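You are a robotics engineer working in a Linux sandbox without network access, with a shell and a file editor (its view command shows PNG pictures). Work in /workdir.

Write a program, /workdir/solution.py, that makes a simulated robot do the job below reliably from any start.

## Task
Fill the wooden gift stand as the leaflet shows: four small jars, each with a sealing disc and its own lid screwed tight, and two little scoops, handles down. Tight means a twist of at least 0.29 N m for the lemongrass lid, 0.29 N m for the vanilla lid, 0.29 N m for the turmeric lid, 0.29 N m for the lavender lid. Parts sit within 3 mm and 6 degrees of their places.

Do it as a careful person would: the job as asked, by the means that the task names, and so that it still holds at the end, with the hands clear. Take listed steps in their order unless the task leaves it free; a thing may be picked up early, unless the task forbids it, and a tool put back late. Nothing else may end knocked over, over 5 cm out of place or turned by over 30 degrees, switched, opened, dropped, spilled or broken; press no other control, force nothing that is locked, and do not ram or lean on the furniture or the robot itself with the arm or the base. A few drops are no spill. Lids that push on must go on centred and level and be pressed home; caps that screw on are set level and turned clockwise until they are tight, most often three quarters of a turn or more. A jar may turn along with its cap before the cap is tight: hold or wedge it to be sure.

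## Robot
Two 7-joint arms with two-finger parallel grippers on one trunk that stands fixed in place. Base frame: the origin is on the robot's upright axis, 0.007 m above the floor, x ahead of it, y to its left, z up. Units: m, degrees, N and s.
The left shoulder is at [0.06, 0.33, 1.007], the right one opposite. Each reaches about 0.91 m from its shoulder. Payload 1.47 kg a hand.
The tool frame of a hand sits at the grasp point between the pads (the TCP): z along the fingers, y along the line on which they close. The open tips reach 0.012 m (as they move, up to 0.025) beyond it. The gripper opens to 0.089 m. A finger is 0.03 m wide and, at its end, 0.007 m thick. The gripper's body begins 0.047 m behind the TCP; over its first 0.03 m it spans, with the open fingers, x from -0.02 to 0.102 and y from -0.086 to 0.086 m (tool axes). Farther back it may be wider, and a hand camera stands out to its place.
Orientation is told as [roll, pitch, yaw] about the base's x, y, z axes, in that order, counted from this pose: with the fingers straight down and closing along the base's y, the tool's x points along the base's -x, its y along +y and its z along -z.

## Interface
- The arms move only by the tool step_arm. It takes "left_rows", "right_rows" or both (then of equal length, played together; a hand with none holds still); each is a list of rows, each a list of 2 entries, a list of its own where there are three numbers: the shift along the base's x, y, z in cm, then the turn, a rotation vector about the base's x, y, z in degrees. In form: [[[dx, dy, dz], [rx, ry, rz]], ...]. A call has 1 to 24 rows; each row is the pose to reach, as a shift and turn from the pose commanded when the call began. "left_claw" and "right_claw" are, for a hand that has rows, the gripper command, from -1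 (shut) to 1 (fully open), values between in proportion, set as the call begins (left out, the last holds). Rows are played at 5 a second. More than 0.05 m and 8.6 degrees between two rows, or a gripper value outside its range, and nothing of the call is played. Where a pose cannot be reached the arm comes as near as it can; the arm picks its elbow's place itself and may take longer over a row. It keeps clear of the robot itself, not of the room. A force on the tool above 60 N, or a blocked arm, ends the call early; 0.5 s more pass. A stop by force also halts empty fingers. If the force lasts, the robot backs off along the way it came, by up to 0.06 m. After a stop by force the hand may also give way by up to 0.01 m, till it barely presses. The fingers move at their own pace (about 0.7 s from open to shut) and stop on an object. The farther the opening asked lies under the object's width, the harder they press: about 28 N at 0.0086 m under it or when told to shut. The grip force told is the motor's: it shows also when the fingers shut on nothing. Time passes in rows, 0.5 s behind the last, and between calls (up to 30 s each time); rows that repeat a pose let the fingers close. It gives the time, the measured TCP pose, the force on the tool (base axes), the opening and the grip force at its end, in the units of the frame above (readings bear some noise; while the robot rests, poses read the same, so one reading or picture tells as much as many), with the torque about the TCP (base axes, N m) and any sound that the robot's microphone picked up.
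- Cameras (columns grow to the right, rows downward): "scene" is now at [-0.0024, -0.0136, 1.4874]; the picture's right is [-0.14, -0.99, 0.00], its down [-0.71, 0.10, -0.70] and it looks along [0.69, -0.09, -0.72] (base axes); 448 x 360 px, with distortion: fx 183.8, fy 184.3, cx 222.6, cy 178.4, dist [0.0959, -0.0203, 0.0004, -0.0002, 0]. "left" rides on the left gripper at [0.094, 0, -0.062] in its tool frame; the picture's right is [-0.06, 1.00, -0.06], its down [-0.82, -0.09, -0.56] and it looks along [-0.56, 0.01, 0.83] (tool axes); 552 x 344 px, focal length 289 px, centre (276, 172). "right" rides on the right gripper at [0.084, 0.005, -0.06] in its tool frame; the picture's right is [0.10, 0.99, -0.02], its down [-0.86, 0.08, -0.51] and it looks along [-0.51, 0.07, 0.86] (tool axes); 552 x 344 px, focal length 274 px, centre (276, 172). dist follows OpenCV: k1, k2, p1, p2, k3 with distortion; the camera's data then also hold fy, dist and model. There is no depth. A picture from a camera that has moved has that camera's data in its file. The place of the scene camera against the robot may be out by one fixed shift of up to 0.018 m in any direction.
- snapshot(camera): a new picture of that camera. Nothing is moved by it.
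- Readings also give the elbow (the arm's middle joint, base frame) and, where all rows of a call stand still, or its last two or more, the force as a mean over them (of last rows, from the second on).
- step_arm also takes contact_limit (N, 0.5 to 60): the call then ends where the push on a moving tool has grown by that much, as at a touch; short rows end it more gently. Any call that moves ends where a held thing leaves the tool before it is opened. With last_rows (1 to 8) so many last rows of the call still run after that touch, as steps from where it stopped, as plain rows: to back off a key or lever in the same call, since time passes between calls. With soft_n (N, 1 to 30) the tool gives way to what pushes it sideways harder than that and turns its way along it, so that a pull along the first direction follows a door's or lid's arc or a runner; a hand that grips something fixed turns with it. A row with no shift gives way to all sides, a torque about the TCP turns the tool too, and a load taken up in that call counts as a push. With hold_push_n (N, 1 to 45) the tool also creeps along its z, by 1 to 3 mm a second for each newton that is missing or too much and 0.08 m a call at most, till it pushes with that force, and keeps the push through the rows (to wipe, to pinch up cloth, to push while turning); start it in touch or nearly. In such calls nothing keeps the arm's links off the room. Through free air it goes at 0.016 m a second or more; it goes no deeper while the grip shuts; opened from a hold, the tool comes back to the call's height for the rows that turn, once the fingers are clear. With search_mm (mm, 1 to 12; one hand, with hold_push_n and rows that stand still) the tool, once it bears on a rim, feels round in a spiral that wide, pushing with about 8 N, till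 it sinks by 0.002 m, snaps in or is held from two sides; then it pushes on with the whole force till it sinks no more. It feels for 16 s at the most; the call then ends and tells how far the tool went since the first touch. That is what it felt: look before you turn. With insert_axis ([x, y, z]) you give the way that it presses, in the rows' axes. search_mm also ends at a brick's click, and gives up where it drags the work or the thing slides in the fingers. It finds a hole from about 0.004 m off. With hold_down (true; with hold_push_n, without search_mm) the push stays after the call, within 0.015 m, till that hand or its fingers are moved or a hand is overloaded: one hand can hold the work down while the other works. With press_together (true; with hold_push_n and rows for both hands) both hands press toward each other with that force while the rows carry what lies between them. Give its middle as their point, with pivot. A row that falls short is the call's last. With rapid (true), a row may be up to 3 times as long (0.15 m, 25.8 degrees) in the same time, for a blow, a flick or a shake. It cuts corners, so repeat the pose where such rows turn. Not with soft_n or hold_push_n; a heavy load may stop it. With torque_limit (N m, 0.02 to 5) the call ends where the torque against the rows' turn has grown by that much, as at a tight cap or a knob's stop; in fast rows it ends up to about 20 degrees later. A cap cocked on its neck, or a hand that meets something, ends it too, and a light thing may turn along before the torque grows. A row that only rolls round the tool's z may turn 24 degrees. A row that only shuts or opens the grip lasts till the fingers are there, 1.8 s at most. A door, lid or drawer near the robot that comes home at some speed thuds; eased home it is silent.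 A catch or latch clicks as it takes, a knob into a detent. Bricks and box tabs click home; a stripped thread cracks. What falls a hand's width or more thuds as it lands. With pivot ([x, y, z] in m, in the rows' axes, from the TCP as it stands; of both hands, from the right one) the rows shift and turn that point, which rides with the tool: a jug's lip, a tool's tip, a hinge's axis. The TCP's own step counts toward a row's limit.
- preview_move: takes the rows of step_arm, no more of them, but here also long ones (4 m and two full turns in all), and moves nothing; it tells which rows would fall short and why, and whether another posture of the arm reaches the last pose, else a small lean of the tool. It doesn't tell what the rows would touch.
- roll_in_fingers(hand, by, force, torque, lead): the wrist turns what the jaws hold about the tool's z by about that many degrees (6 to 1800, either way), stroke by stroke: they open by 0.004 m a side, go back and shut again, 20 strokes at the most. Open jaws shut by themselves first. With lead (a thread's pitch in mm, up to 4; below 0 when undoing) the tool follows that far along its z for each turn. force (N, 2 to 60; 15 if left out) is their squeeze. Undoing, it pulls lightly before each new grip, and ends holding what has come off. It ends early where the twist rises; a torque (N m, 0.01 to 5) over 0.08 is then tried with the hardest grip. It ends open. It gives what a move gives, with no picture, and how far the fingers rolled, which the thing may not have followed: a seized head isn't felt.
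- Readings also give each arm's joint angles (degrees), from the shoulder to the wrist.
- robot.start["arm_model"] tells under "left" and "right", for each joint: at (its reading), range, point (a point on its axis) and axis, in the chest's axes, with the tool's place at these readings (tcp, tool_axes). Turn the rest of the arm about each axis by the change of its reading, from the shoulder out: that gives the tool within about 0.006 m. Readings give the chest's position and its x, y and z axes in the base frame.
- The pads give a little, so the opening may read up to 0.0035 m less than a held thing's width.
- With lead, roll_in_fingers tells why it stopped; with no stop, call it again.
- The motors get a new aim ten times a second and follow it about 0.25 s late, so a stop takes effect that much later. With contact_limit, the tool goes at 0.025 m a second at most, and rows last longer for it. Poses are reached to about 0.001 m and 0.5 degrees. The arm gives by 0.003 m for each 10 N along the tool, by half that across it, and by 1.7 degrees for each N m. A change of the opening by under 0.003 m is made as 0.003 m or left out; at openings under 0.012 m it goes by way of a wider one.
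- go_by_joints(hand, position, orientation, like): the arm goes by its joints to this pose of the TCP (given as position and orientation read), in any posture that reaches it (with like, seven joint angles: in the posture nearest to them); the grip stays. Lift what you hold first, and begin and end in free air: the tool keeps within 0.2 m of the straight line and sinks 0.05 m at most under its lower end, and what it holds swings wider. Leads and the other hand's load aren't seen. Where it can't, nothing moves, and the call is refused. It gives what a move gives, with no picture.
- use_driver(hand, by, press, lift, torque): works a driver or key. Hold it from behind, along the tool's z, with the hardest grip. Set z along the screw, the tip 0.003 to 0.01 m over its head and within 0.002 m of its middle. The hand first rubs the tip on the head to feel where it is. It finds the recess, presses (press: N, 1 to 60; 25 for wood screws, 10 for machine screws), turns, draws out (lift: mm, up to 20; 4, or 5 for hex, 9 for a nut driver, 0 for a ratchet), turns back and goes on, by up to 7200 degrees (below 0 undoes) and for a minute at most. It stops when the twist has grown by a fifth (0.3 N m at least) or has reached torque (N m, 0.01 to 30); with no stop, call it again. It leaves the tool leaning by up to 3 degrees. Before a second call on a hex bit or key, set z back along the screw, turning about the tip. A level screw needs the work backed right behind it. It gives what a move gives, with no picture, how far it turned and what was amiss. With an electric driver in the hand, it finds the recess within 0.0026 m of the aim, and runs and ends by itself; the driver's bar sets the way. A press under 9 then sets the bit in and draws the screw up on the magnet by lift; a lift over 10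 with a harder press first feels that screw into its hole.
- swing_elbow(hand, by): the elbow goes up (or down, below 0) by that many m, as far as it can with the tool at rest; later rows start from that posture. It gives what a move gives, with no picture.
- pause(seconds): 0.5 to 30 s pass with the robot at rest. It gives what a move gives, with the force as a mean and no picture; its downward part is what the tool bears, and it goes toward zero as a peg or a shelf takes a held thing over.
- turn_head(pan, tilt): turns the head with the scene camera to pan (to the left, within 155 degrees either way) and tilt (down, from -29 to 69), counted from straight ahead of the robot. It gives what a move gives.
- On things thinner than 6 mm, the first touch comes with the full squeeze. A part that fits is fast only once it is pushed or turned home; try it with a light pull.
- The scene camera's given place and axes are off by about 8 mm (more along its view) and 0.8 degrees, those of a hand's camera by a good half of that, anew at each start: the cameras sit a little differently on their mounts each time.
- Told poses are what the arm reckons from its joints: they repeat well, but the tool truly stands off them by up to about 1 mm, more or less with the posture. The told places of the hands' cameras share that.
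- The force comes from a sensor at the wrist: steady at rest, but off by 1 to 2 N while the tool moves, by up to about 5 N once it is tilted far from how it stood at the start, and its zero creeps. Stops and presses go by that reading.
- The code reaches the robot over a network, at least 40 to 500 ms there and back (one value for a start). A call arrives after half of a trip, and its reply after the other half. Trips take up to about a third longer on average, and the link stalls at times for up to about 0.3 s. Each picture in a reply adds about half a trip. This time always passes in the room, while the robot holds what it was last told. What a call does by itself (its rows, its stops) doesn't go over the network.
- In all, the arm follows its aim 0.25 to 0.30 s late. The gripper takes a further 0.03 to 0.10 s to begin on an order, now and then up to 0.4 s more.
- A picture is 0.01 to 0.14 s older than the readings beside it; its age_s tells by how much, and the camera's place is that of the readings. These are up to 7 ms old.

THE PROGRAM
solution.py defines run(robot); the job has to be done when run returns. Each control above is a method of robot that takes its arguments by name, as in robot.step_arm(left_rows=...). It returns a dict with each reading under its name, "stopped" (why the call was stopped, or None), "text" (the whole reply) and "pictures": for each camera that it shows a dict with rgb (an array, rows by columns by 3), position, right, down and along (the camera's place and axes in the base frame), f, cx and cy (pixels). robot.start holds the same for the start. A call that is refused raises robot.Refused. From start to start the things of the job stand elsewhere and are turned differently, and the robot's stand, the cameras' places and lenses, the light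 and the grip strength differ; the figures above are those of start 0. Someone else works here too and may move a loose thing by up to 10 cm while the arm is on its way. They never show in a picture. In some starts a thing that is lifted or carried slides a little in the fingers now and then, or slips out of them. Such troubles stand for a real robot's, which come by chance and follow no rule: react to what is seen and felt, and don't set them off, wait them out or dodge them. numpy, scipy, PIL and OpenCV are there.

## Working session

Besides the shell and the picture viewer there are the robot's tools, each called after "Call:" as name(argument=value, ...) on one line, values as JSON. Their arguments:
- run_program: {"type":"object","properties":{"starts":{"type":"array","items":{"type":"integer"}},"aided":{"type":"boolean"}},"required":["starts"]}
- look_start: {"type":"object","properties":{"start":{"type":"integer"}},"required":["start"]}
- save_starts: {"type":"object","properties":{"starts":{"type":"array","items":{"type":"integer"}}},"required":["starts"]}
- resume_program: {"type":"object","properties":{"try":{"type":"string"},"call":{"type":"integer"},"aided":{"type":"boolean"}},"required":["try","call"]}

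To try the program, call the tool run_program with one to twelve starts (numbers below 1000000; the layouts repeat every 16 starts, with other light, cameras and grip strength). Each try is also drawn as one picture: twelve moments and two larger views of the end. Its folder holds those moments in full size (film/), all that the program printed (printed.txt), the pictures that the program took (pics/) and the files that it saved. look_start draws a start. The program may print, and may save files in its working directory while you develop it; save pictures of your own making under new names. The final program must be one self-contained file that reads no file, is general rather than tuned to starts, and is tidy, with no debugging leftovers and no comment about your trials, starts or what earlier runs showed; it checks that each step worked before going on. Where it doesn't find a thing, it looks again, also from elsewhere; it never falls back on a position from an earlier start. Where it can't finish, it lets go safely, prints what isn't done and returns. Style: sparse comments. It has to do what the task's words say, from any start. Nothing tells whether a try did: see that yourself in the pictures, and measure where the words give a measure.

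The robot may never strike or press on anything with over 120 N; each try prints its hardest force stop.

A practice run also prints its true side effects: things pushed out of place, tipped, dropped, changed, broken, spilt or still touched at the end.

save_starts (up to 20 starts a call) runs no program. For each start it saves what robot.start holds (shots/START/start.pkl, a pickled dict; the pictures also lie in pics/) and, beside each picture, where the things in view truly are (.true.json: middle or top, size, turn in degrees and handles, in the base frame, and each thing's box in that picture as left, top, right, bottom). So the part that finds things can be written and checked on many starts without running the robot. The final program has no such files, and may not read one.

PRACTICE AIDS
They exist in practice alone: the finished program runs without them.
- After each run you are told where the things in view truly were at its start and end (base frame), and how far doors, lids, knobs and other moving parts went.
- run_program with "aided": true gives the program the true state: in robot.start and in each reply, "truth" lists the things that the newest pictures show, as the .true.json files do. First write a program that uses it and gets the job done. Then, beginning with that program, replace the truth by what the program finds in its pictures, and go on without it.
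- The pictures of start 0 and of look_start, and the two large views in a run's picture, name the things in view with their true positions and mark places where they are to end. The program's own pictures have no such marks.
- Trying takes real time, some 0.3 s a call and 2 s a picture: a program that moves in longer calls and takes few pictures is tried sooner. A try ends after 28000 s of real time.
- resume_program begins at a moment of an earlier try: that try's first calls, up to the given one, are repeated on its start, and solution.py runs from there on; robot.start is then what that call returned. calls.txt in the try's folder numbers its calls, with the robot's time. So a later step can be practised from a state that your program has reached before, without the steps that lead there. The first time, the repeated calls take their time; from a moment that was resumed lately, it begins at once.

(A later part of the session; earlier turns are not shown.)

```bash
cd /workdir && ls && wc -l src/*.py && cat build.sh && cat src/a_core.py
```

```text
__pycache__
build.sh
dev
pics
runs
shots
solution.py
src
src_v1
src_v2
src_v3
start0
tmp
  376 src/a_core.py
  167 src/b_vision.py
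  342 src/c_things.py
  238 src/d_room.py
  515 src/e_job.py
 1638 total
#!/bin/bash
# build.sh final | build.sh dev [extra.py]
cd /workdir
if [ "$1" = final ]; then cat src/*.py | grep -v '#DBG' > solution.py; else cat src/*.py dev/hooks.py $2 > solution.py; fi
(cat src/*.py; printf '\nEXTRA={}\ndef note(*a): pass\ndef true_err(*a): return ""\ntrue_yaws=checkpoint=true_err\n') > dev/lib.py
python3 -m py_compile solution.py
"""Fills the gift stand in the leaflet's order: jars, sealing discs, lids, scoops."""
from contextlib import contextmanager
from copy import copy
from dataclasses import dataclass, field, replace
from functools import cached_property, lru_cache
from itertools import permutations, product

import cv2
import numpy as np
from scipy.ndimage import gaussian_filter1d, maximum_filter
from scipy.optimize import least_squares, linear_sum_assignment
from scipy.spatial.distance import cdist
from scipy.spatial.transform import Rotation

UP = np.array([0.0, 0.0, 1.0])
SIDES = ("left", "right")
FLAVOURS = ("lemongrass", "vanilla", "turmeric", "lavender")


@dataclass(frozen=True, eq=False)
class Kind:
    """A sort of round part. Lengths are in metres, heights counted from its foot."""
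    name: str
    radius: float
    height: float
    circles: tuple  # height and radius of the edges that show from above
    coloured: tuple  # height, inner and outer radius of the ring that gives its tint
    clear_enough: float  # the share of its edges that a picture has to show
    seat: float  # where its foot ends, above the stand's top
    grasp: tuple  # height of the pads' lowest corner, and of their middle above that
    opening: float
    squeeze: float = 0.0
    landing: float = 0.0  # how far above its seat it is let go or begins to turn
    entry: float = 0.012  # how much higher it stops when it misses the way in

    def __str__(self):
        return self.name


JAR = Kind("jar", 0.027, 0.046, ((0.0444, 0.0257), (0.034, 0.0234)), (0.036, 0.006, 0.017), 0.54,
           seat=-0.012, grasp=(0.018, 0.012), opening=0.067)
DISC = Kind("disc", 0.025, 0.0092, ((0.009, 0.0252),), (0.009, 0.019, 0.023), 0.78,
            seat=0.0258, grasp=(0.0025, 0.0034), opening=0.060, squeeze=0.049, landing=0.0045, entry=0.007)
LID = Kind("lid", 0.0285, 0.013, ((0.0135, 0.0177), (0.0126, 0.0284)), (0.013, 0.020, 0.026), 0.65,
           seat=0.025, grasp=(0.002, 0.007), opening=0.067, landing=0.0043, entry=0.0045)
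CLOSED_JAR = Kind("closed jar", 0.0285, 0.050, ((0.0505, 0.0177), (0.0496, 0.0284)), (0.050, 0.020, 0.026), 0.65,
                  seat=-0.012, grasp=(0.038, 0.007), opening=0.067)
SCOOP = Kind("scoop", 0.0095, 0.070, ((0.057, 0.00773),), (0.054, 0.002, 0.007), 0.69,
             seat=-0.014, grasp=(0.03, 0.014), opening=0.033)

FILLING_HEIGHT, PATTERN_STEP = 0.035, 0.0003
SCOOP_SLANT = 1.39
STAND_HALF, STAND_HEIGHT = np.array([0.12, 0.09]), 0.018
POCKETS, POCKET_RADIUS = list(product((-0.0425, 0.0425), repeat=2)), 0.0276
DOT_RADIUS, DOT_DEPTH = 0.020, 0.0115
HOLES, HOLE_RADIUS = [(-0.105, 0.0), (0.105, 0.0)], 0.008
LEAFLET_WIDTH, LEAFLET_DEPTH, LEAFLET_HEIGHT = 0.42, 0.186, 0.265
BOARD_HEIGHT = 0.008
WORKTOP_GUESS = 0.9

# Tints under neutral light, with the stand's wood as the measure of brightness.
WOOD = np.array([0.18, 0.38, 0.0])
PAINTS = dict(zip(FLAVOURS, np.array([[-0.42, 0.52, -0.5], [0.12, 0.83, 0.1], [0.6, 1.2, -0.2], [0.28, -0.4, -0.5]])))
SCRUBS = dict(zip(FLAVOURS, np.array([[0.13, 0.59, -0.7], [0.24, 0.43, -0.3], [0.49, 0.88, -0.4], [0.24, -0.03, -0.6]])))
TINT_WEIGHTS = np.array([1.0, 0.5, 0.2])

TRIES = 3
THREAD_TURN, TWIST_STROKE = 410, 20
TIGHT_TWIST = 0.42  # N m: the 0.29 that is asked, and room for the sensors' noise
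MOST_TWIST = 0.9
SUPPLIES = {"left": (JAR, SCOOP), "right": (DISC, LID)}
SURVEY_SPOTS = ((0, 0.27), (-0.09, 0.2), (0.09, 0.2), (0.09, 0.36), (-0.09, 0.36), (0, 0.08), (0, 0.46))
SETUP_VIEWS = ((0.3, 0, 30, 0), (0.25, 0, 50, 0), (0.24, 25, 30, 25), (0.26, 0, 10, 95),
               (0.23, 0, 5, 0), (0.24, -25, 30, -25), (0.26, 0, 10, -95))

SPARE_HEIGHT = 0.012  # kept free under whatever is carried
FULL_OPENING, CLASP_OPENING, CLASP_APPROACH = 0.089, 0.07, 0.055
ARM_GIVE = 0.0007  # m for each newton of downward push
UPPER_ARM, FOREARM, WRIST_OFFSET, HAND_LENGTH = 0.2977, 0.351, 0.076, 0.2468


class Trouble(Exception):
    """A step did not work."""


def unit(v):
    return v / max(np.linalg.norm(v), 1e-9)


def flat(v):
    return np.array([v[0], v[1], 0.0])


def gap(a, b):
    return float(np.hypot(a[0] - b[0], a[1] - b[1]))


def heading(yaw):
    return np.array([np.cos(np.radians(yaw)), np.sin(np.radians(yaw)), 0.0])


def bearing(v):
    return float(np.degrees(np.arctan2(v[1], v[0])))


def angle(a, b):
    return float(np.degrees(np.arccos(np.clip(unit(a) @ unit(b), -1, 1))))


def turn(rotvec):
    return Rotation.from_rotvec(rotvec, degrees=True).as_matrix()


def rotvec(R):
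    return Rotation.from_matrix(R).as_rotvec(degrees=True)


def align(a, b):
    return turn(unit(np.cross(a, b)) * angle(a, b))


def attitude(yaw, tilt, spin=0.0):
    """Tool axes with the fingers leaning by tilt toward yaw, the camera on that side."""
    return Rotation.from_euler("ZYZ", [yaw, -tilt, spin], degrees=True).as_matrix() * [1, -1, -1]


def between(a, b, share):
    return a[0] + (b[0] - a[0]) * share, turn(rotvec(b[1] @ a[1].T) * share) @ a[1]


def raised(pose, by):
    return pose[0] + by * UP, pose[1]


def levelled(pose, other):
    return raised(pose, other[0][2] - pose[0][2])


def path(start, goals, step):
    poses = []
    for goal in goals:
        count = max(np.linalg.norm(goal[0] - start[0]) / step, np.linalg.norm(rotvec(goal[1] @ start[1].T)) / 7, 1)
        poses += [between(start, goal, share) for share in np.linspace(0, 1, int(np.ceil(count)) + 1)[1:]]
        poses.append(goal)
        start = goal
    return poses


def arc(pose, centre, by, step, sink=0.0):
    """The poses of a hand that turns about the upright through centre."""
    shares = np.linspace(0, 1, int(np.ceil(abs(by) / step)) + 1)[1:]
    turns = [turn(by * share * UP) for share in shares]
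    return [(centre + T @ (pose[0] - centre) - sink * share * UP, T @ pose[1]) for share, T in zip(shares, turns)]


def tip_reach(opening):
    """How far the fingertips stand beyond the TCP; they swing on 55 mm links."""
    return np.sqrt(0.055 ** 2 - (opening / 2 - 0.009) ** 2) - 0.030


def finger_boxes(opening):
    y, z = opening / 2, tip_reach(opening)
    boxes = [((-0.015, 0.015), (y, y + 0.007), (z - 0.038, z)),
             ((-0.009, 0.009), (y + 0.004, y + 0.0125), (z - 0.042, z - 0.008)),
             ((-0.014, 0.014), (y + 0.002, y + 0.018), (z - 0.058, z - 0.042))]
    return boxes + [(bx, (-by[1], -by[0]), bz) for bx, by, bz in boxes]


@lru_cache(maxsize=None)
def hand_points(opening_mm):
    """Points on the hand in its tool frame, each with the room it needs."""
    opening = opening_mm / 1000

    def box(spans, step, room):
        axes = [np.linspace(a, b, int(np.ceil((b - a) / step)) + 1) for a, b in spans]
        return [(*q, room) for q in product(*axes) if any(c in span for c, span in zip(q, spans))]

    points = [q for spans in finger_boxes(opening) for q in box(spans, 0.008, 0.0)]
    y, z = opening / 2, tip_reach(opening)
    for sign, share in product((-1, 1), np.linspace(0, 1, 7)):
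        points.append((0, sign * (y + 0.011 + 0.031 * share), z - 0.047 - 0.028 * share, 0.010))
    points += box(((-0.022, 0.022), (-0.052, 0.052), (-0.09, -0.047)), 0.015, 0.004)
    points += box(((-0.035, 0.035), (-0.048, 0.048), (-0.15, -0.09)), 0.025, 0.006)
    points += box(((-0.055, -0.03), (-0.015, 0.015), (-0.12, -0.08)), 0.015, 0.004)
    points += box(((0.075, 0.112), (-0.018, 0.018), (-0.095, -0.058)), 0.013, 0.004)
    points += [(*q, 0.008) for q in np.linspace((0.03, 0, -0.125), (0.085, 0, -0.085), 7)]
    points += [(0, 0, -back, 0.058) for back in np.arange(0.16, 0.29, 0.03)]
    return np.array(points)


def grasp_pose(point, yaw, tilt, width, touch):
    """The pose that holds an upright cylinder with the pads' lowest corner level with point.

    The pads are centred on its axis at the height touch above that corner."""
    R, slope = attitude(yaw, tilt), np.tan(np.radians(max(tilt, 1)))
    back = touch * slope
    ahead = min(touch / slope, 0.03 * np.hypot(1, slope) - back)
    return point - (ahead - back) / 2 * heading(yaw) - R @ [-0.015, 0, tip_reach(width)], R


class Arm:
    def __init__(self, robot, readings, side):
        self.robot, self.readings, self.side = robot, readings, side
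        model = robot.start["arm_model"][side]
        self.shoulder = np.array(readings["chest position"]) + model["point"][0]
        self.roll_sense = np.sign(np.dot(model["axis"][6], model["tool_axes"][2]))
        self.aim, self.aim_trust = self.pose, 1
        picture, (p, R) = robot.start["pictures"][side], self.pose
        self.eye, self.gaze = (picture["position"] - p) @ R, picture["along"] @ R
        self.camera_fix = np.zeros(6)
        self.cast = np.zeros(3)
        self.load, self.squint = None, 0.0
        self.outward = 1 if side == "left" else -1
        self.rest = (self.shoulder + [0.30, self.outward * 0.08, 0.21], attitude(0, 5))

    def read(self, name):
        return np.array(self.readings[f"{self.side}_{name}"], float)

    @property
    def pose(self):
        R = Rotation.from_euler("xyz", self.read("orientation"), degrees=True).as_matrix()
        return self.read("position"), R * [-1, 1, -1]

    @property
    def opening(self):
        return float(self.read("grip_width"))

    @property
    def resting(self):
        return np.linalg.norm(self.pose[0] - self.rest[0]) < 0.01

    def twist(self, centre):
        """The torque on the tool about the upright through centre."""
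        return (self.read("wrist_torque") + np.cross(self.pose[0] - centre, self.read("contact_force")))[2]

    def unwound(self):
        """The tool's axes with the last joint in the middle of its range."""
        return self.pose[1] @ turn(-self.read("joint angles")[6] * self.roll_sense * UP)

    def bearing_of(self, point):
        return bearing(point - self.shoulder)

    def posture(self, pose):
        """With the elbow up: wrist, elbow and a cost that grows toward the arm's limits."""
        p, R = pose
        z = R[:, 2]
        flange = p - HAND_LENGTH * z
        fore = unit(flat(flange - self.shoulder)) - 0.5 * UP
        offset = np.zeros(3)
        for _ in range(6):
            offset = unit(offset + unit(fore - z * (fore @ z)))
            wrist = flange - WRIST_OFFSET * offset
            span = np.linalg.norm(wrist - self.shoulder)
            line = (wrist - self.shoulder) / span
            along = min((span ** 2 + UPPER_ARM ** 2 - FOREARM ** 2) / (2 * span), UPPER_ARM)
            rise = np.sqrt(max(UPPER_ARM ** 2 - along ** 2, 0))
            elbow = self.shoulder + along * line + rise * unit(UP - line * line[2])
            fore = unit(wrist - elbow)
            fore = unit(fore - 0.226 * unit(UP - fore * fore[2]))
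        bend = angle(fore, z)
        twist = angle(z - fore * (fore @ z), fore * fore[2] - UP)
        roll = angle(offset, R[:, 0])
        if not 0.2 < span < 0.640 or bend < 12 or twist > 145 or roll > 160:
            return wrist, elbow, np.inf
        cost = (max(span - 0.615, 0) / 0.012) ** 2 + (max(32 - bend, 0) / 12) ** 2
        return wrist, elbow, cost + (max(twist - 100, 0) / 30) ** 2 + (max(roll - 130, 0) / 20) ** 2

    def strain(self, pose):
        return self.posture(pose)[2]

    def call(self, control, **arguments):
        try:
            reply = getattr(self.robot, control)(**arguments)
        except self.robot.Refused as refusal:
            raise Trouble(f"{control} was refused: {refusal}") from None
        self.readings.update(reply)
        return reply

    def unwind(self):
        """Goes to rest by the joints, with the elbow up and the joints far from their ends."""
        p, R = self.rest
        orientation = Rotation.from_matrix(R * [-1, 1, -1]).as_euler("xyz", degrees=True)
        self.call("go_by_joints", hand=self.side, position=p.tolist(), orientation=orientation.tolist(),
                  like=[0, 0, 0, 90, 0, 90, 0])
        self.rebase()

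    def rebase(self):
        self.aim, self.aim_trust = self.pose, 1

    def step(self, poses, opening, options):
        p0, R0 = self.aim
        options[f"{self.side}_rows"] = [[(100 * (p - p0)).tolist(), rotvec(R @ R0.T).tolist()] for p, R in poses]
        if opening is not None:
            options[f"{self.side}_claw"] = float(np.clip(2 * opening / FULL_OPENING - 1, -1, 1))
        stopped = self.call("step_arm", **options)["stopped"]
        self.aim = poses[-1]
        # The commanded pose is not told: after a stop it is averaged from the readings.
        if stopped:
            self.rebase()
        elif np.linalg.norm(self.read("contact_force")) < 3:
            self.aim_trust = min(self.aim_trust + 1, 6)
            self.aim = between(self.aim, self.pose, 1 / self.aim_trust)
        return stopped

    def play(self, poses, opening=None, **options):
        """Runs the tool through poses. Returns why it stopped early, or None."""
        alarms = 0
        while poses:
            batch, poses = poses[:24], poses[24:]
            stopped = self.step(batch, opening, options)
            if not stopped:
                continue
            alarms += 1
            if "left the tool" not in stopped or alarms > 3:
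                return stopped
            self.feel_load()
            reached = np.argmin([np.linalg.norm(p - self.aim[0]) + 0.1 * np.linalg.norm(R - self.aim[1])
                                 for p, R in batch])
            ahead = batch[reached:] + poses
            poses = path(self.aim, ahead[:1], 0.01) + ahead[1:]
        return None

    def grips(self, kind):
        return abs(self.opening - 2 * kind.radius) < 0.004 and self.read("gripper_force") > 0.35

    def feel_load(self):
        if self.load and self.opening < 2 * self.load.kind.radius - 0.009:
            lost, self.load = self.load, None
            raise Trouble(f"the {lost.kind} slipped out of the fingers")

    def move(self, *goals, step=0.04, **options):
        return self.play(path(self.aim, goals, step), **options)

    def grip(self, opening):
        return self.play([self.aim] * 2, opening)

    def settle(self):
        self.play([self.aim] * 4)

    def close_on(self, part):
        """Tells whether the fingers got hold of a part; a light squeeze does not take every time."""
        kind = part.kind
        for _ in range(5 if kind.squeeze else 1):
            if kind.squeeze:
                self.grip(kind.squeeze + 0.004)
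            self.grip(kind.squeeze)
            if kind.squeeze:
                self.settle()
            if self.grips(kind):
                self.hold(part)
                return True
        self.grip(kind.opening)
        return False

    def swirl(self, pose, radius):
        self.play([pose] + [(pose[0] + radius * heading(yaw), pose[1]) for yaw in range(0, 440, 24)] + [pose] * 2)

    def look(self):
        return View(self, self.call("snapshot", camera=self.side)["pictures"][self.side])

    def hold(self, part):
        """Notes a part as the load. The pads centre it, so what it seems to be off is the camera's squint."""
        p, R = self.pose
        axis, top = unit(part.axis @ R * [1, 0, 1]), (part.top - p) @ R
        self.squint, top[1] = top[1], 0.0
        self.load = replace(part, foot=top - part.kind.height * axis, axis=axis, yaw=part.yaw - bearing(R[:, 1]))

    def held(self, pose=None):
        p, R = pose or self.pose
        return replace(self.load, foot=p + R @ self.load.foot, axis=R @ self.load.axis,
                       yaw=self.load.yaw + bearing(R[:, 1]))

    def bringing(self, foot, R):
        """The pose next to R that stands the load upright on foot."""
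        R = align(R @ self.load.axis, UP) @ R
        return foot - R @ self.load.foot, R
```

```bash
cd /workdir && cat src/e_job.py
```

```text
class Job:
    def __init__(self, robot):
        readings = dict(robot.start)
        self.arms = {side: Arm(robot, readings, side) for side in SIDES}
        self.room = Room(self.arms)
        self.palettes = {JAR: dict(SCRUBS), LID: dict(PAINTS)}
        self.ready, self.done, self.tight = set(), set(), set()
        self.unsure = True

    @property
    def stand(self):
        return self.room.stand

    # Getting to know the worktop

    def clear_hands(self):
        for arm in self.arms.values():
            if self.stand:
                self.room.park(arm)
                continue
            p, R = arm.pose
            p = np.r_[p[:2], max(p[2], arm.rest[0][2])]
            if arm.move((p, R), (p, arm.unwound()), arm.rest, opening=FULL_OPENING):
                raise Trouble("a hand was stopped on its way to rest")

    def find_stand(self):
        arm = self.arms["right"]
        known = self.stand or Stand(UP * (WORKTOP_GUESS + STAND_HEIGHT), -90.0)
        for x, y in ((0.6, -0.02), (0.6, -0.22), (0.6, 0.15), (0.5, -0.1), (0.7, -0.1), (0.55, -0.4)):
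            guess = replace(known, centre=np.array([x, y, known.centre[2]]))
            view = self.room.look_at(arm, guess.centre, 0.42, 10, 30)
            found = view and spot_stand(view, guess, 0.36, known.yaw + np.arange(-90, 90, 2))
            if found:
                self.room.stand = found
                return
        raise Trouble("the stand is nowhere to be seen")

    def set_up_camera(self, arm):
        facing = arm.bearing_of(self.stand.centre)
        views = [self.room.look_at(arm, self.stand.centre, distance, facing + veer, tilt, spin)
                 for distance, veer, tilt, spin in SETUP_VIEWS]
        views = [view for view in views if view]
        arm.camera_fix, self.room.stand = calibrate(views, self.stand)
        EXTRA[arm.side] = arm.camera_fix; EXTRA["stand"] = (self.stand.centre, self.stand.yaw)  #DBG
        arm.cast = arm.cast + shade(Part(DISC, self.stand.centre), views, 0, 0, 0.015) - WOOD
        EXTRA[arm.side + "cast"] = arm.cast; note("stand", true_err("stand", self.stand.centre))  #DBG
        dots = [shade(self.stand.seat(JAR, site), views, 0, 0, 0.015) for site in POCKETS]
        self.stand.sites = {name: POCKETS[i] for i, name in name_tints(dots, PAINTS).items()}

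    def find_leaflet(self):
        arm, views = self.arms["left"], []
        near = self.stand.at(0, 0, -STAND_HEIGHT) + [-0.08, 0.42, 0]
        for back, aside, tilt in ((0.19, -0.02, 45), (0.07, -0.02, 35), (0.12, -0.12, 35), (0.12, 0.1, 35)):
            place = np.r_[near[:2] + [-back, aside], arm.rest[0][2]]
            lean = min(range(0, 50, 5), key=lambda t: arm.strain((place, attitude(0, t))) + abs(t - tilt) / 10)
            self.room.travel(arm, (place, attitude(0, lean)))
            views.append(arm.look())
            self.room.leaflet = spot_leaflet(views[-2:], near) if len(views) > 1 else None
            if self.room.leaflet:
                note("leaflet", self.room.leaflet)  #DBG
                return
        raise Trouble("the leaflet's easel is nowhere to be seen")

    def look_round(self):
        """Finds the stand and all loose parts, setting up the cameras the first time."""
        self.clear_hands()
        if len(self.ready) == len(SIDES):
            self.find_stand_again(self.arms["right"])
        else:
            self.find_stand()
        for side in ("right", "left"):
            if side not in self.ready:
                self.set_up_camera(self.arms[side])
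                self.ready.add(side)
        if not self.room.leaflet:
            self.clear_hands()
            self.find_leaflet()
        for side in ("right", "left"):
            self.survey(side)

    def wanted(self, kind):
        """The flavours, or for scoops the holes, that still lack a part of this kind."""
        sites = dict(enumerate(HOLES)) if kind is SCOOP else self.stand.sites
        return [name for name, site in sites.items() if (kind, site) not in self.stand.filled]

    def survey(self, side):
        """Finds the loose parts beside the stand, looking farther afield while any is missing."""
        arm, kinds = self.arms[side], SUPPLIES[side]
        found = {kind: [] for kind in kinds}
        for ahead, aside in SURVEY_SPOTS:
            centre = self.stand.at(0, 0, -STAND_HEIGHT) + [ahead, arm.outward * aside, 0]
            views = [self.room.look_at(arm, centre + [x, arm.outward * y, 0.03], 0.3, 0, tilt)
                     for x, y, tilt in ((-0.02, 0.04, 38), (0.03, 0, 28), (-0.03, -0.05, 30))]
            views = [view for view in views if view]
            for kind in kinds if len(views) > 1 else ():
                found[kind] += [part for part in spot(kind, views, centre, 0.26)
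                                if self.stand.distance(part.at(0.002)) > 0.002
                                and all(gap(part.foot, known.foot) > 1.6 * kind.radius for known in found[kind])]
            if all(len(found[kind]) >= len(self.wanted(kind)) for kind in kinds):
                break
        self.room.loose = [part for part in self.room.loose if part.kind not in kinds]
        for kind, parts in found.items():
            wanted = self.wanted(kind)
            if len(parts) != len(wanted): note("COUNT", kind, len(parts), len(wanted))  #DBG
            parts = sorted(parts, key=lambda part: -part.support)[:len(wanted)]
            if kind in self.palettes:
                palette = self.palettes[kind]
                for i, name in name_tints([p.tint for p in parts], {n: palette[n] for n in wanted}).items():
                    parts[i].flavour = name
                if len(parts) == len(FLAVOURS):
                    palette.update({part.flavour: part.tint for part in parts})
            for p in parts: note("survey", kind, p.flavour, p.support, true_err(kind, p.foot))  #DBG
            self.room.loose += parts

    def find_stand_again(self, arm):
        known = self.stand
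        for ahead, aside in ((0, 0), (0, 0.08), (0, -0.08), (0.06, 0), (-0.06, 0)):
            view = self.room.look_at(arm, known.centre + [ahead - 0.04, aside, 0], 0.33, 0, 30)
            found = view and spot_stand(view, known, 0.27, known.yaw + np.arange(-60, 61, 1.5), 0.45)
            if found:
                stand, support = refine_stand([view], found, 0.004)
                note("refound", support, true_err("stand", stand.centre))  #DBG
                if support > 0.55:
                    self.room.stand = stand
                    return
        raise Trouble("the stand is no longer to be seen")

    def track_stand(self, view):
        """Brings the stand's place up to date; tells whether it was where it was thought to be."""
        view = copy(view)
        for part in self.stand.parts():
            view.hide(part.outline())
        stand, support = refine_stand([view], self.stand, 0.004)
        note("track", support, np.round(1000 * (stand.centre - self.stand.centre), 1), round(stand.yaw - self.stand.yaw, 1), true_err("stand", stand.centre))  #DBG
        if support > 0.55:
            self.room.stand = stand
        else:
            self.find_stand_again(view.arm)
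        return support > 0.55

    # Taking and putting

    def measure(self, part, views):
        """A part, fitted closely and set on the surface that bears it."""
        levels = self.stand.table + np.array([0, BOARD_HEIGHT, STAND_HEIGHT])
        if part.kind is CLOSED_JAR:
            levels = np.array([self.stand.centre[2] + JAR.seat])
        if part.kind not in (JAR, SCOOP):
            free = refine(part, views, lean=8)
            level = levels[abs(levels - free.foot[2]).argmin()]
            if angle(free.axis, UP) > 4 or abs(level - free.foot[2]) > 0.0025:
                return free
            part, levels = free.upright(), [level]
        tries = [search(replace(part, foot=np.r_[part.foot[:2], level], axis=UP), views, 0.004) for level in levels]
        tries = [refine(guess, views, 0.0015, height=0) for guess in tries]
        if part.kind is JAR:
            tries = [replace(jar, pattern=filling(views[1], jar)) for jar in tries]
            return max(tries, key=lambda jar: jar.support + find_pattern(views[0], jar, 0.0012).support)
        return max(tries, key=lambda part: part.support)

    def check_load(self, arm):
        """Brings the load's place in the fingers up to date; returns the view past it."""
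        arm.feel_load()
        view, load = arm.look(), arm.held()
        seen = load if load.kind is SCOOP else follow(load, view)
        if not seen:
            raise Trouble(f"the {load.kind} is not in the fingers as it should be")
        arm.hold(seen)
        note("load", load.kind, true_err(load.kind, arm.held().foot))  #DBG
        view.hide(seen.outline())
        return view

    def take(self, part, grasp):
        """Closes the fingers on a part, and returns it as it stood."""
        arm, kind = grasp.arm, part.kind
        self.clear_hands()
        self.room.travel(arm, grasp.viewing(part), kind.opening)
        views = [arm.look()]
        near = refine(search(part, views, 0.005), views, 0.002, height=0, lean=4 * (kind not in (JAR, SCOOP)))
        if near.support < 0.45:
            note("near", near.support, true_err(kind, near.foot))  #DBG
            raise Trouble(f"the {kind} is no longer where it was")
        self.room.travel(arm, grasp.over(near.upright()))
        views.append(arm.look())
        exact = self.measure(near, views)
        note("take", kind, near.support, exact.support, round(angle(exact.axis, UP), 1), true_err(kind, exact.foot))  #DBG
        if exact.support < 0.5:
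            raise Trouble(f"the {kind} does not lie still")
        arm.move(grasp.over(exact))
        if arm.move(grasp.on(exact), step=0.005, contact_limit=4) or not arm.close_on(exact):
            self.let_go(grasp, exact)
            raise Trouble(f"the fingers did not get hold of the {kind}")
        return exact

    def lift(self, arm, height):
        arm.move(raised(arm.aim, height), step=0.005)
        return self.check_load(arm)

    def aim_at(self, grasp, kind, site):
        """Looks at a site past the load, and returns where the load's foot belongs."""
        arm, base = grasp.arm, {DISC: JAR, LID: DISC}.get(kind)
        for _ in range(3):
            under = self.stand.seat(base, site) if base else Part(DISC, self.stand.at(*site))
            poses = [raised(grasp.viewing(under), lift) for lift in np.arange(0, 0.1, 0.005)]
            self.room.travel(arm, max(poses, key=lambda pose: min(
                self.room.clearance(arm, pose, arm.opening, laden=True), 0.012)))
            view = self.check_load(arm)
            if self.track_stand(view):
                break
        else:
            raise Trouble("the stand does not stay in place")
        foot = self.stand.seat(kind, site).foot
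        if base:
            under = refine(self.stand.seat(base, site), [view], 0.0015, height=0)
            note("under", under.support, np.round(1000 * (under.foot - foot)[:2], 1), true_err(JAR, under.foot))  #DBG
            if under.support < 0.45:
                raise Trouble(f"the {base} is not in its place")
            foot[:2] = under.foot[:2]
        return foot

    def gauge(self, arm, point, R):
        """Finds how low the load hangs by touching a point with it."""
        self.room.travel(arm, arm.bringing(point + 0.025 * UP, R))
        if not arm.move(arm.bringing(point - 0.015 * UP, R), step=0.002, contact_limit=2):
            raise Trouble(f"the {arm.load.kind} did not meet the stand")
        load = arm.held()
        note("gauge", round(1000 * (load.foot[2] - point[2]), 1), true_err(load.kind, load.foot))  #DBG
        arm.hold(replace(load, foot=load.at(point[2] - load.foot[2])))
        arm.move(raised(arm.aim, 0.006))

    def lower(self, arm, foot, R):
        """Sets the load down on foot; while it stands on a rim, it is slid round in widening circles."""
        kind, home = arm.load.kind, arm.bringing(foot, R)
        arm.move(levelled(home, arm.aim))
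        for radius in np.arange(0, 0.0037, 0.0006):
            if radius:
                arm.swirl(raised(levelled(home, arm.pose), -0.002), radius)
            arm.move(raised(home, -0.006), step=0.002, contact_limit=3)
            arm.feel_load()
            short = arm.held().foot[2] - foot[2]
            note("lower", round(1000 * radius, 1), round(1000 * short, 1), true_err(kind, arm.held().foot))  #DBG
            if short < kind.entry / 2:
                return
        self.lift(arm, 0.02)
        raise Trouble(f"the {kind} did not go home")

    def ease_in(self, arm, foot, R):
        """Works a disc into its neck: it gives in the fingers, so only their touch on the rim is felt."""
        home = arm.bringing(foot, R)
        arm.move(raised(home, 0.008), step=0.005)
        arm.feel_load()
        arm.load = None
        arm.move(raised(home, -0.004), step=0.002, contact_limit=3)
        note("eased", true_err(DISC, foot))  #DBG
        arm.swirl(raised(levelled(home, arm.pose), 0.0005), 0.0015)
        note("swirled", true_err(DISC, foot))  #DBG

    def rub_in(self, grasp, disc):
        """Draws the raised side of a disc off the rim with the shut fingertips."""
        arm, downhill = grasp.arm, unit(flat(disc.axis))
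        touching = grasp_pose(disc.top - 0.015 * downhill, grasp.yaw, grasp.tilt, 0, 0)
        self.room.travel(arm, raised(touching, 0.03), 0)
        arm.move(raised(touching, -0.01), step=0.002, contact_limit=3)
        p, R = raised(arm.pose, -0.002)
        arm.move((p, R))
        arm.swirl((p + 0.002 * downhill, R), 0.002)
        note("rubbed", true_err(DISC, disc.foot))  #DBG
        arm.move(raised(touching, 0.03), step=0.008)

    def let_go(self, grasp, part):
        arm = grasp.arm
        arm.load = None
        arm.grip(part.kind.opening)
        arm.move(raised(arm.aim, max(grasp.over(part)[0][2] - arm.aim[0][2], 0.005)), step=0.008)

    def put_back(self, grasp, part):
        arm, R = grasp.arm, attitude(grasp.yaw, grasp.tilt)
        self.room.travel(arm, arm.bringing(part.foot + 0.03 * UP, R))
        arm.move(arm.bringing(part.foot - 0.015 * UP, R), step=0.002, contact_limit=3)
        self.let_go(grasp, arm.held())

    def put(self, grasp, site):
        """Puts the load home; returns the grasp that the hand ends in."""
        arm, kind = grasp.arm, grasp.arm.load.kind
        foot, R = self.aim_at(grasp, kind, site) + kind.landing * UP, attitude(grasp.yaw, grasp.tilt)
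        if kind is SCOOP:
            self.gauge(arm, self.stand.at(site[0], site[1] + 0.006), R)
        else:
            self.room.travel(arm, arm.bringing(foot + (kind.entry + SPARE_HEIGHT + 0.008) * UP, R))
            self.check_load(arm)
            foot -= arm.squint * R[:, 1]
        if kind is DISC:
            self.ease_in(arm, foot, R)
        else:
            self.lower(arm, foot, R)
        self.stand.filled.add((kind, site))
        if kind is LID:
            return self.screw_down(grasp, 15)
        self.let_go(grasp, Part(kind, foot))
        return grasp

    def carry(self, part, site):
        self.stand.filled.discard((part.kind, site))
        take, put = self.room.plan(part, self.stand.seat(part.kind, site))
        taken = self.take(part, take)
        self.room.loose = [other for other in self.room.loose if other is not part]
        try:
            with self.stand.emptied(site, part.kind is CLOSED_JAR):
                self.lift(take.arm, 0.025)
                return self.put(put, site)
        finally:
            if take.arm.load:
                self.put_back(take, taken)

    def inspect(self, grasp, kind, site):
        """The part at a site, from two views."""
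        arm, seat, views = grasp.arm, self.stand.seat(kind, site), []
        self.room.park(self.room.other(arm))
        for pose in (grasp.over(seat), grasp.viewing(seat)):
            self.room.travel(arm, pose, kind.opening)
            views.append(arm.look())
        if not self.track_stand(views[1]):
            raise Trouble("the stand has moved")
        part = examine(self.stand.seat(kind, site), views)
        if not part:
            self.stand.filled.discard((kind, site))
            raise Trouble(f"the {kind} is not in its place")
        if kind is not SCOOP and not self.stand.holds(part, site):
            leaning = search_leaning(part, views, 0.005, np.arange(-0.004, 0.0061, 0.002), (0, 10, 20, 30))
            part = part if self.stand.holds(leaning, site) else leaning
        note("inspect", kind, part.support, np.round(1000 * (part.top - self.stand.seat(kind, site).top), 1), round(angle(part.axis, UP), 1), true_err(kind, part.foot))  #DBG
        return part

    def see_home(self, kind, site, grasp=None):
        """Makes sure that the part at a site is home, and sets it right if it is not."""
        grasp = grasp or self.room.plan_look(self.stand.seat(kind, site))
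        for _ in range(TRIES):
            part = self.inspect(grasp, kind, site)
            if self.stand.holds(part, site):
                self.done.add((kind, site))
                return
            if kind is DISC:
                self.rub_in(grasp, part)
            elif kind is LID:
                grasp = self.room.plan(part, part)[1]
                self.take(part, grasp)
                grasp = self.screw_down(grasp, 22)
            else:
                grasp = self.carry(part, site)
        raise Trouble(f"the {kind} does not go home")

    def fit_part(self, kind, site, flavour):
        grasp = None
        if (kind, site) not in self.stand.filled:
            parts = [p for p in self.room.loose if p.kind is kind and p.flavour in (flavour, "")]
            if not parts:
                raise Trouble("it is nowhere to be seen")
            grasp = self.carry(min(parts, key=lambda part: gap(part.foot, self.stand.centre)), site)
        self.see_home(kind, site, grasp)

    # Screwing

    def screw_down(self, grasp, push):
        """Runs the held lid down its thread and lets go of it, pushing so that the pocket brakes the jar."""
        arm, lid = grasp.arm, grasp.arm.held().upright()
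        burdens = self.room.grasps(arm, lid, grasp.tilt)
        limit = min(burdens.get(grasp, 0) + 6, 40)
        first = last = grasp.yaw
        while first - last < 90 and burdens.get(replace(grasp, yaw=last - 10), np.inf) <= limit:
            last -= 10
        while first - last < 90 and burdens.get(replace(grasp, yaw=first + 10), np.inf) <= limit:
            first += 10
        left, stroke, grasp = THREAD_TURN, grasp.yaw - last, replace(grasp, yaw=last)
        depth = 0.7 * push * ARM_GIVE
        try:
            while first > last:
                sink = LID.landing * stroke / THREAD_TURN
                floor = self.stand.centre[2] + LID.seat
                lid, left = replace(lid, foot=lid.at(max(-sink, floor - lid.foot[2]))), left - stroke
                pressed = raised(arm.aim, -depth)
                poses = path(arm.aim, [pressed], 0.004) + arc(pressed, lid.foot, -stroke, 7, sink)
                arm.play(poses)
                note("stroke", left, arm.read("contact_force"), arm.twist(lid.foot), true_err(LID, lid.foot), true_yaws(lid.foot))  #DBG
                missing = push - arm.read("contact_force")[2]
                arm.move(raised(poses[-1], depth), step=0.006)
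                if left <= 0:
                    return grasp
                stroke, depth = min(first - last, left), np.clip(depth + missing * ARM_GIVE, 0.004, 0.02)
                self.grip_again(grasp, lid, stroke)
            raise Trouble("there is no room to turn the lid")
        finally:
            self.let_go(grasp, lid)

    def grip_again(self, grasp, part, back):
        """Takes a lid anew, so many degrees farther back."""
        arm, pose = grasp.arm, grasp.on(part)
        arm.load = None
        arm.grip(part.kind.opening)
        arm.play(path(arm.aim, [pose], 0.005) + arc(pose, part.foot, back, 7))
        if not arm.close_on(part):
            raise Trouble("the fingers lost the lid")

    def twist(self, grasp, holder, zero):
        """Turns the lid against the other hand until both wrists feel that it is tight."""
        arm, jar = grasp.arm, grasp.arm.held().upright()
        for _ in range(THREAD_TURN // TWIST_STROKE):
            turned, felt = 0, 0
            while turned < TWIST_STROKE + 4 * (felt > TIGHT_TWIST / 2):
                by = np.clip((TIGHT_TWIST - felt) / 0.05, 2, np.clip(TWIST_STROKE - turned, 2, 8))
                stopped = arm.play(arc(arm.aim, jar.foot, -by, 2), torque_limit=MOST_TWIST) or ""
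                arm.settle()
                turned, felt = turned + by, (arm.twist(jar.foot) - holder.twist(jar.foot) - zero) / 2
                note("twist", turned, felt, arm.twist(jar.foot), arm.read("contact_force"), true_yaws(jar.foot))  #DBG
                if felt >= TIGHT_TWIST or "torque" in stopped:
                    return replace(grasp, yaw=grasp.yaw - turned)
            self.check_load(arm)
            jar = arm.held().upright()
            self.grip_again(replace(grasp, yaw=grasp.yaw - turned), jar, turned)
        raise Trouble("the lid does not come tight")

    def twist_in_both_hands(self, grasp, clasp):
        arm, holder = grasp.arm, clasp.arm
        self.room.travel(holder, clasp.on(arm.held(), CLASP_APPROACH), CLASP_OPENING)
        self.check_load(arm)
        jar = arm.held()
        note("elbows", *[np.round(100 * (a.read("elbow") - a.posture(a.aim)[1])) for a in (arm, holder)])  #DBG
        try:
            if holder.move(clasp.on(jar, 0.03), clasp.on(jar), step=0.005, contact_limit=4):
                raise Trouble("the second hand met something on its way to the jar")
            holder.settle()
            zero = arm.twist(jar.foot) - holder.twist(jar.foot)
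            holder.grip(JAR.squeeze)
            note("clasp", holder.opening, arm.twist(jar.foot) - holder.twist(jar.foot) - zero, arm.read("contact_force"), np.round(1000 * (holder.pose[0] - clasp.on(jar)[0]), 1))  #DBG
            if not holder.grips(JAR):
                raise Trouble("the jar did not come up with its lid")
            if holder.opening > JAR.radius + LID.radius:
                raise Trouble("the second hand caught the lid")
            return self.twist(grasp, holder, zero)
        finally:
            holder.grip(CLASP_OPENING)
            holder.move(clasp.on(jar, 0.03), clasp.on(jar, CLASP_APPROACH), step=0.01)
            self.room.park(holder)

    def tighten(self, site):
        """Lifts a jar by its lid just far enough for the other hand to hold it while the lid is turned."""
        seat = self.stand.seat(CLOSED_JAR, site)
        grasp, height, clasp = self.room.plan_twist(seat)
        arm, jar = grasp.arm, self.take(seat, grasp)
        try:
            with self.stand.emptied(site):
                self.lift(arm, height)
                grasp = self.twist_in_both_hands(grasp, clasp)
                self.tight.add(site)
                if not self.track_stand(self.check_load(arm)):
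                    return self.put(grasp, site)
                arm.move(arm.bringing(jar.foot + 0.025 * UP, arm.aim[1]), step=0.01)
                self.lower(arm, jar.foot, arm.aim[1])
                self.let_go(grasp, jar)
                return grasp
        finally:
            if arm.load:
                self.put_back(grasp, jar)

    def finish_jar(self, site):
        grasp = None
        if site not in self.tight:
            if self.room.tried:
                self.see_home(CLOSED_JAR, site)
            grasp = self.tighten(site)
        self.see_home(CLOSED_JAR, site, grasp)

    # The job

    def attempt(self, name, step, *arguments):
        self.room.tried = []
        for _ in range(TRIES):
            checkpoint(self, name)  #DBG
            try:
                if self.unsure:
                    self.look_round()
                self.unsure = False
                return step(*arguments)
            except Trouble as trouble:
                note("TROUBLE", name, trouble)  #DBG
                print(f"{name}: {trouble}")
                self.unsure = True

    def steps(self):
        """For each step: its name, what it achieves, what has to be done before it, and how it is done."""
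        for base, kind in ((None, JAR), (JAR, DISC), (DISC, LID)):
            for flavour, site in self.stand.sites.items():
                yield f"{flavour} {kind}", (kind, site), base and (base, site), (self.fit_part, kind, site, flavour)
        for flavour, site in self.stand.sites.items():
            yield f"tightening the {flavour} lid", (CLOSED_JAR, site), (LID, site), (self.finish_jar, site)
        for name, site in zip(("first scoop", "second scoop"), sorted(HOLES, key=lambda site: self.stand.at(*site)[1])):
            yield name, (SCOOP, site), None, (self.fit_part, SCOOP, site, "")

    def work(self):
        self.attempt("looking round", lambda: None)
        if self.unsure:
            print("Not done: nothing is in the stand.")
            return
        for name, goal, before, step in self.steps():
            if goal not in self.done and (not before or before in self.done):
                self.attempt(name, *step)
        self.unsure = False
        self.attempt("clearing the hands", self.clear_hands)
        undone = [name for name, goal, _, _ in self.steps() if goal not in self.done]
        print(f"Not done: {', '.join(undone)}." if undone else "The stand is filled.")


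def run(robot):
    Job(robot).work()
```

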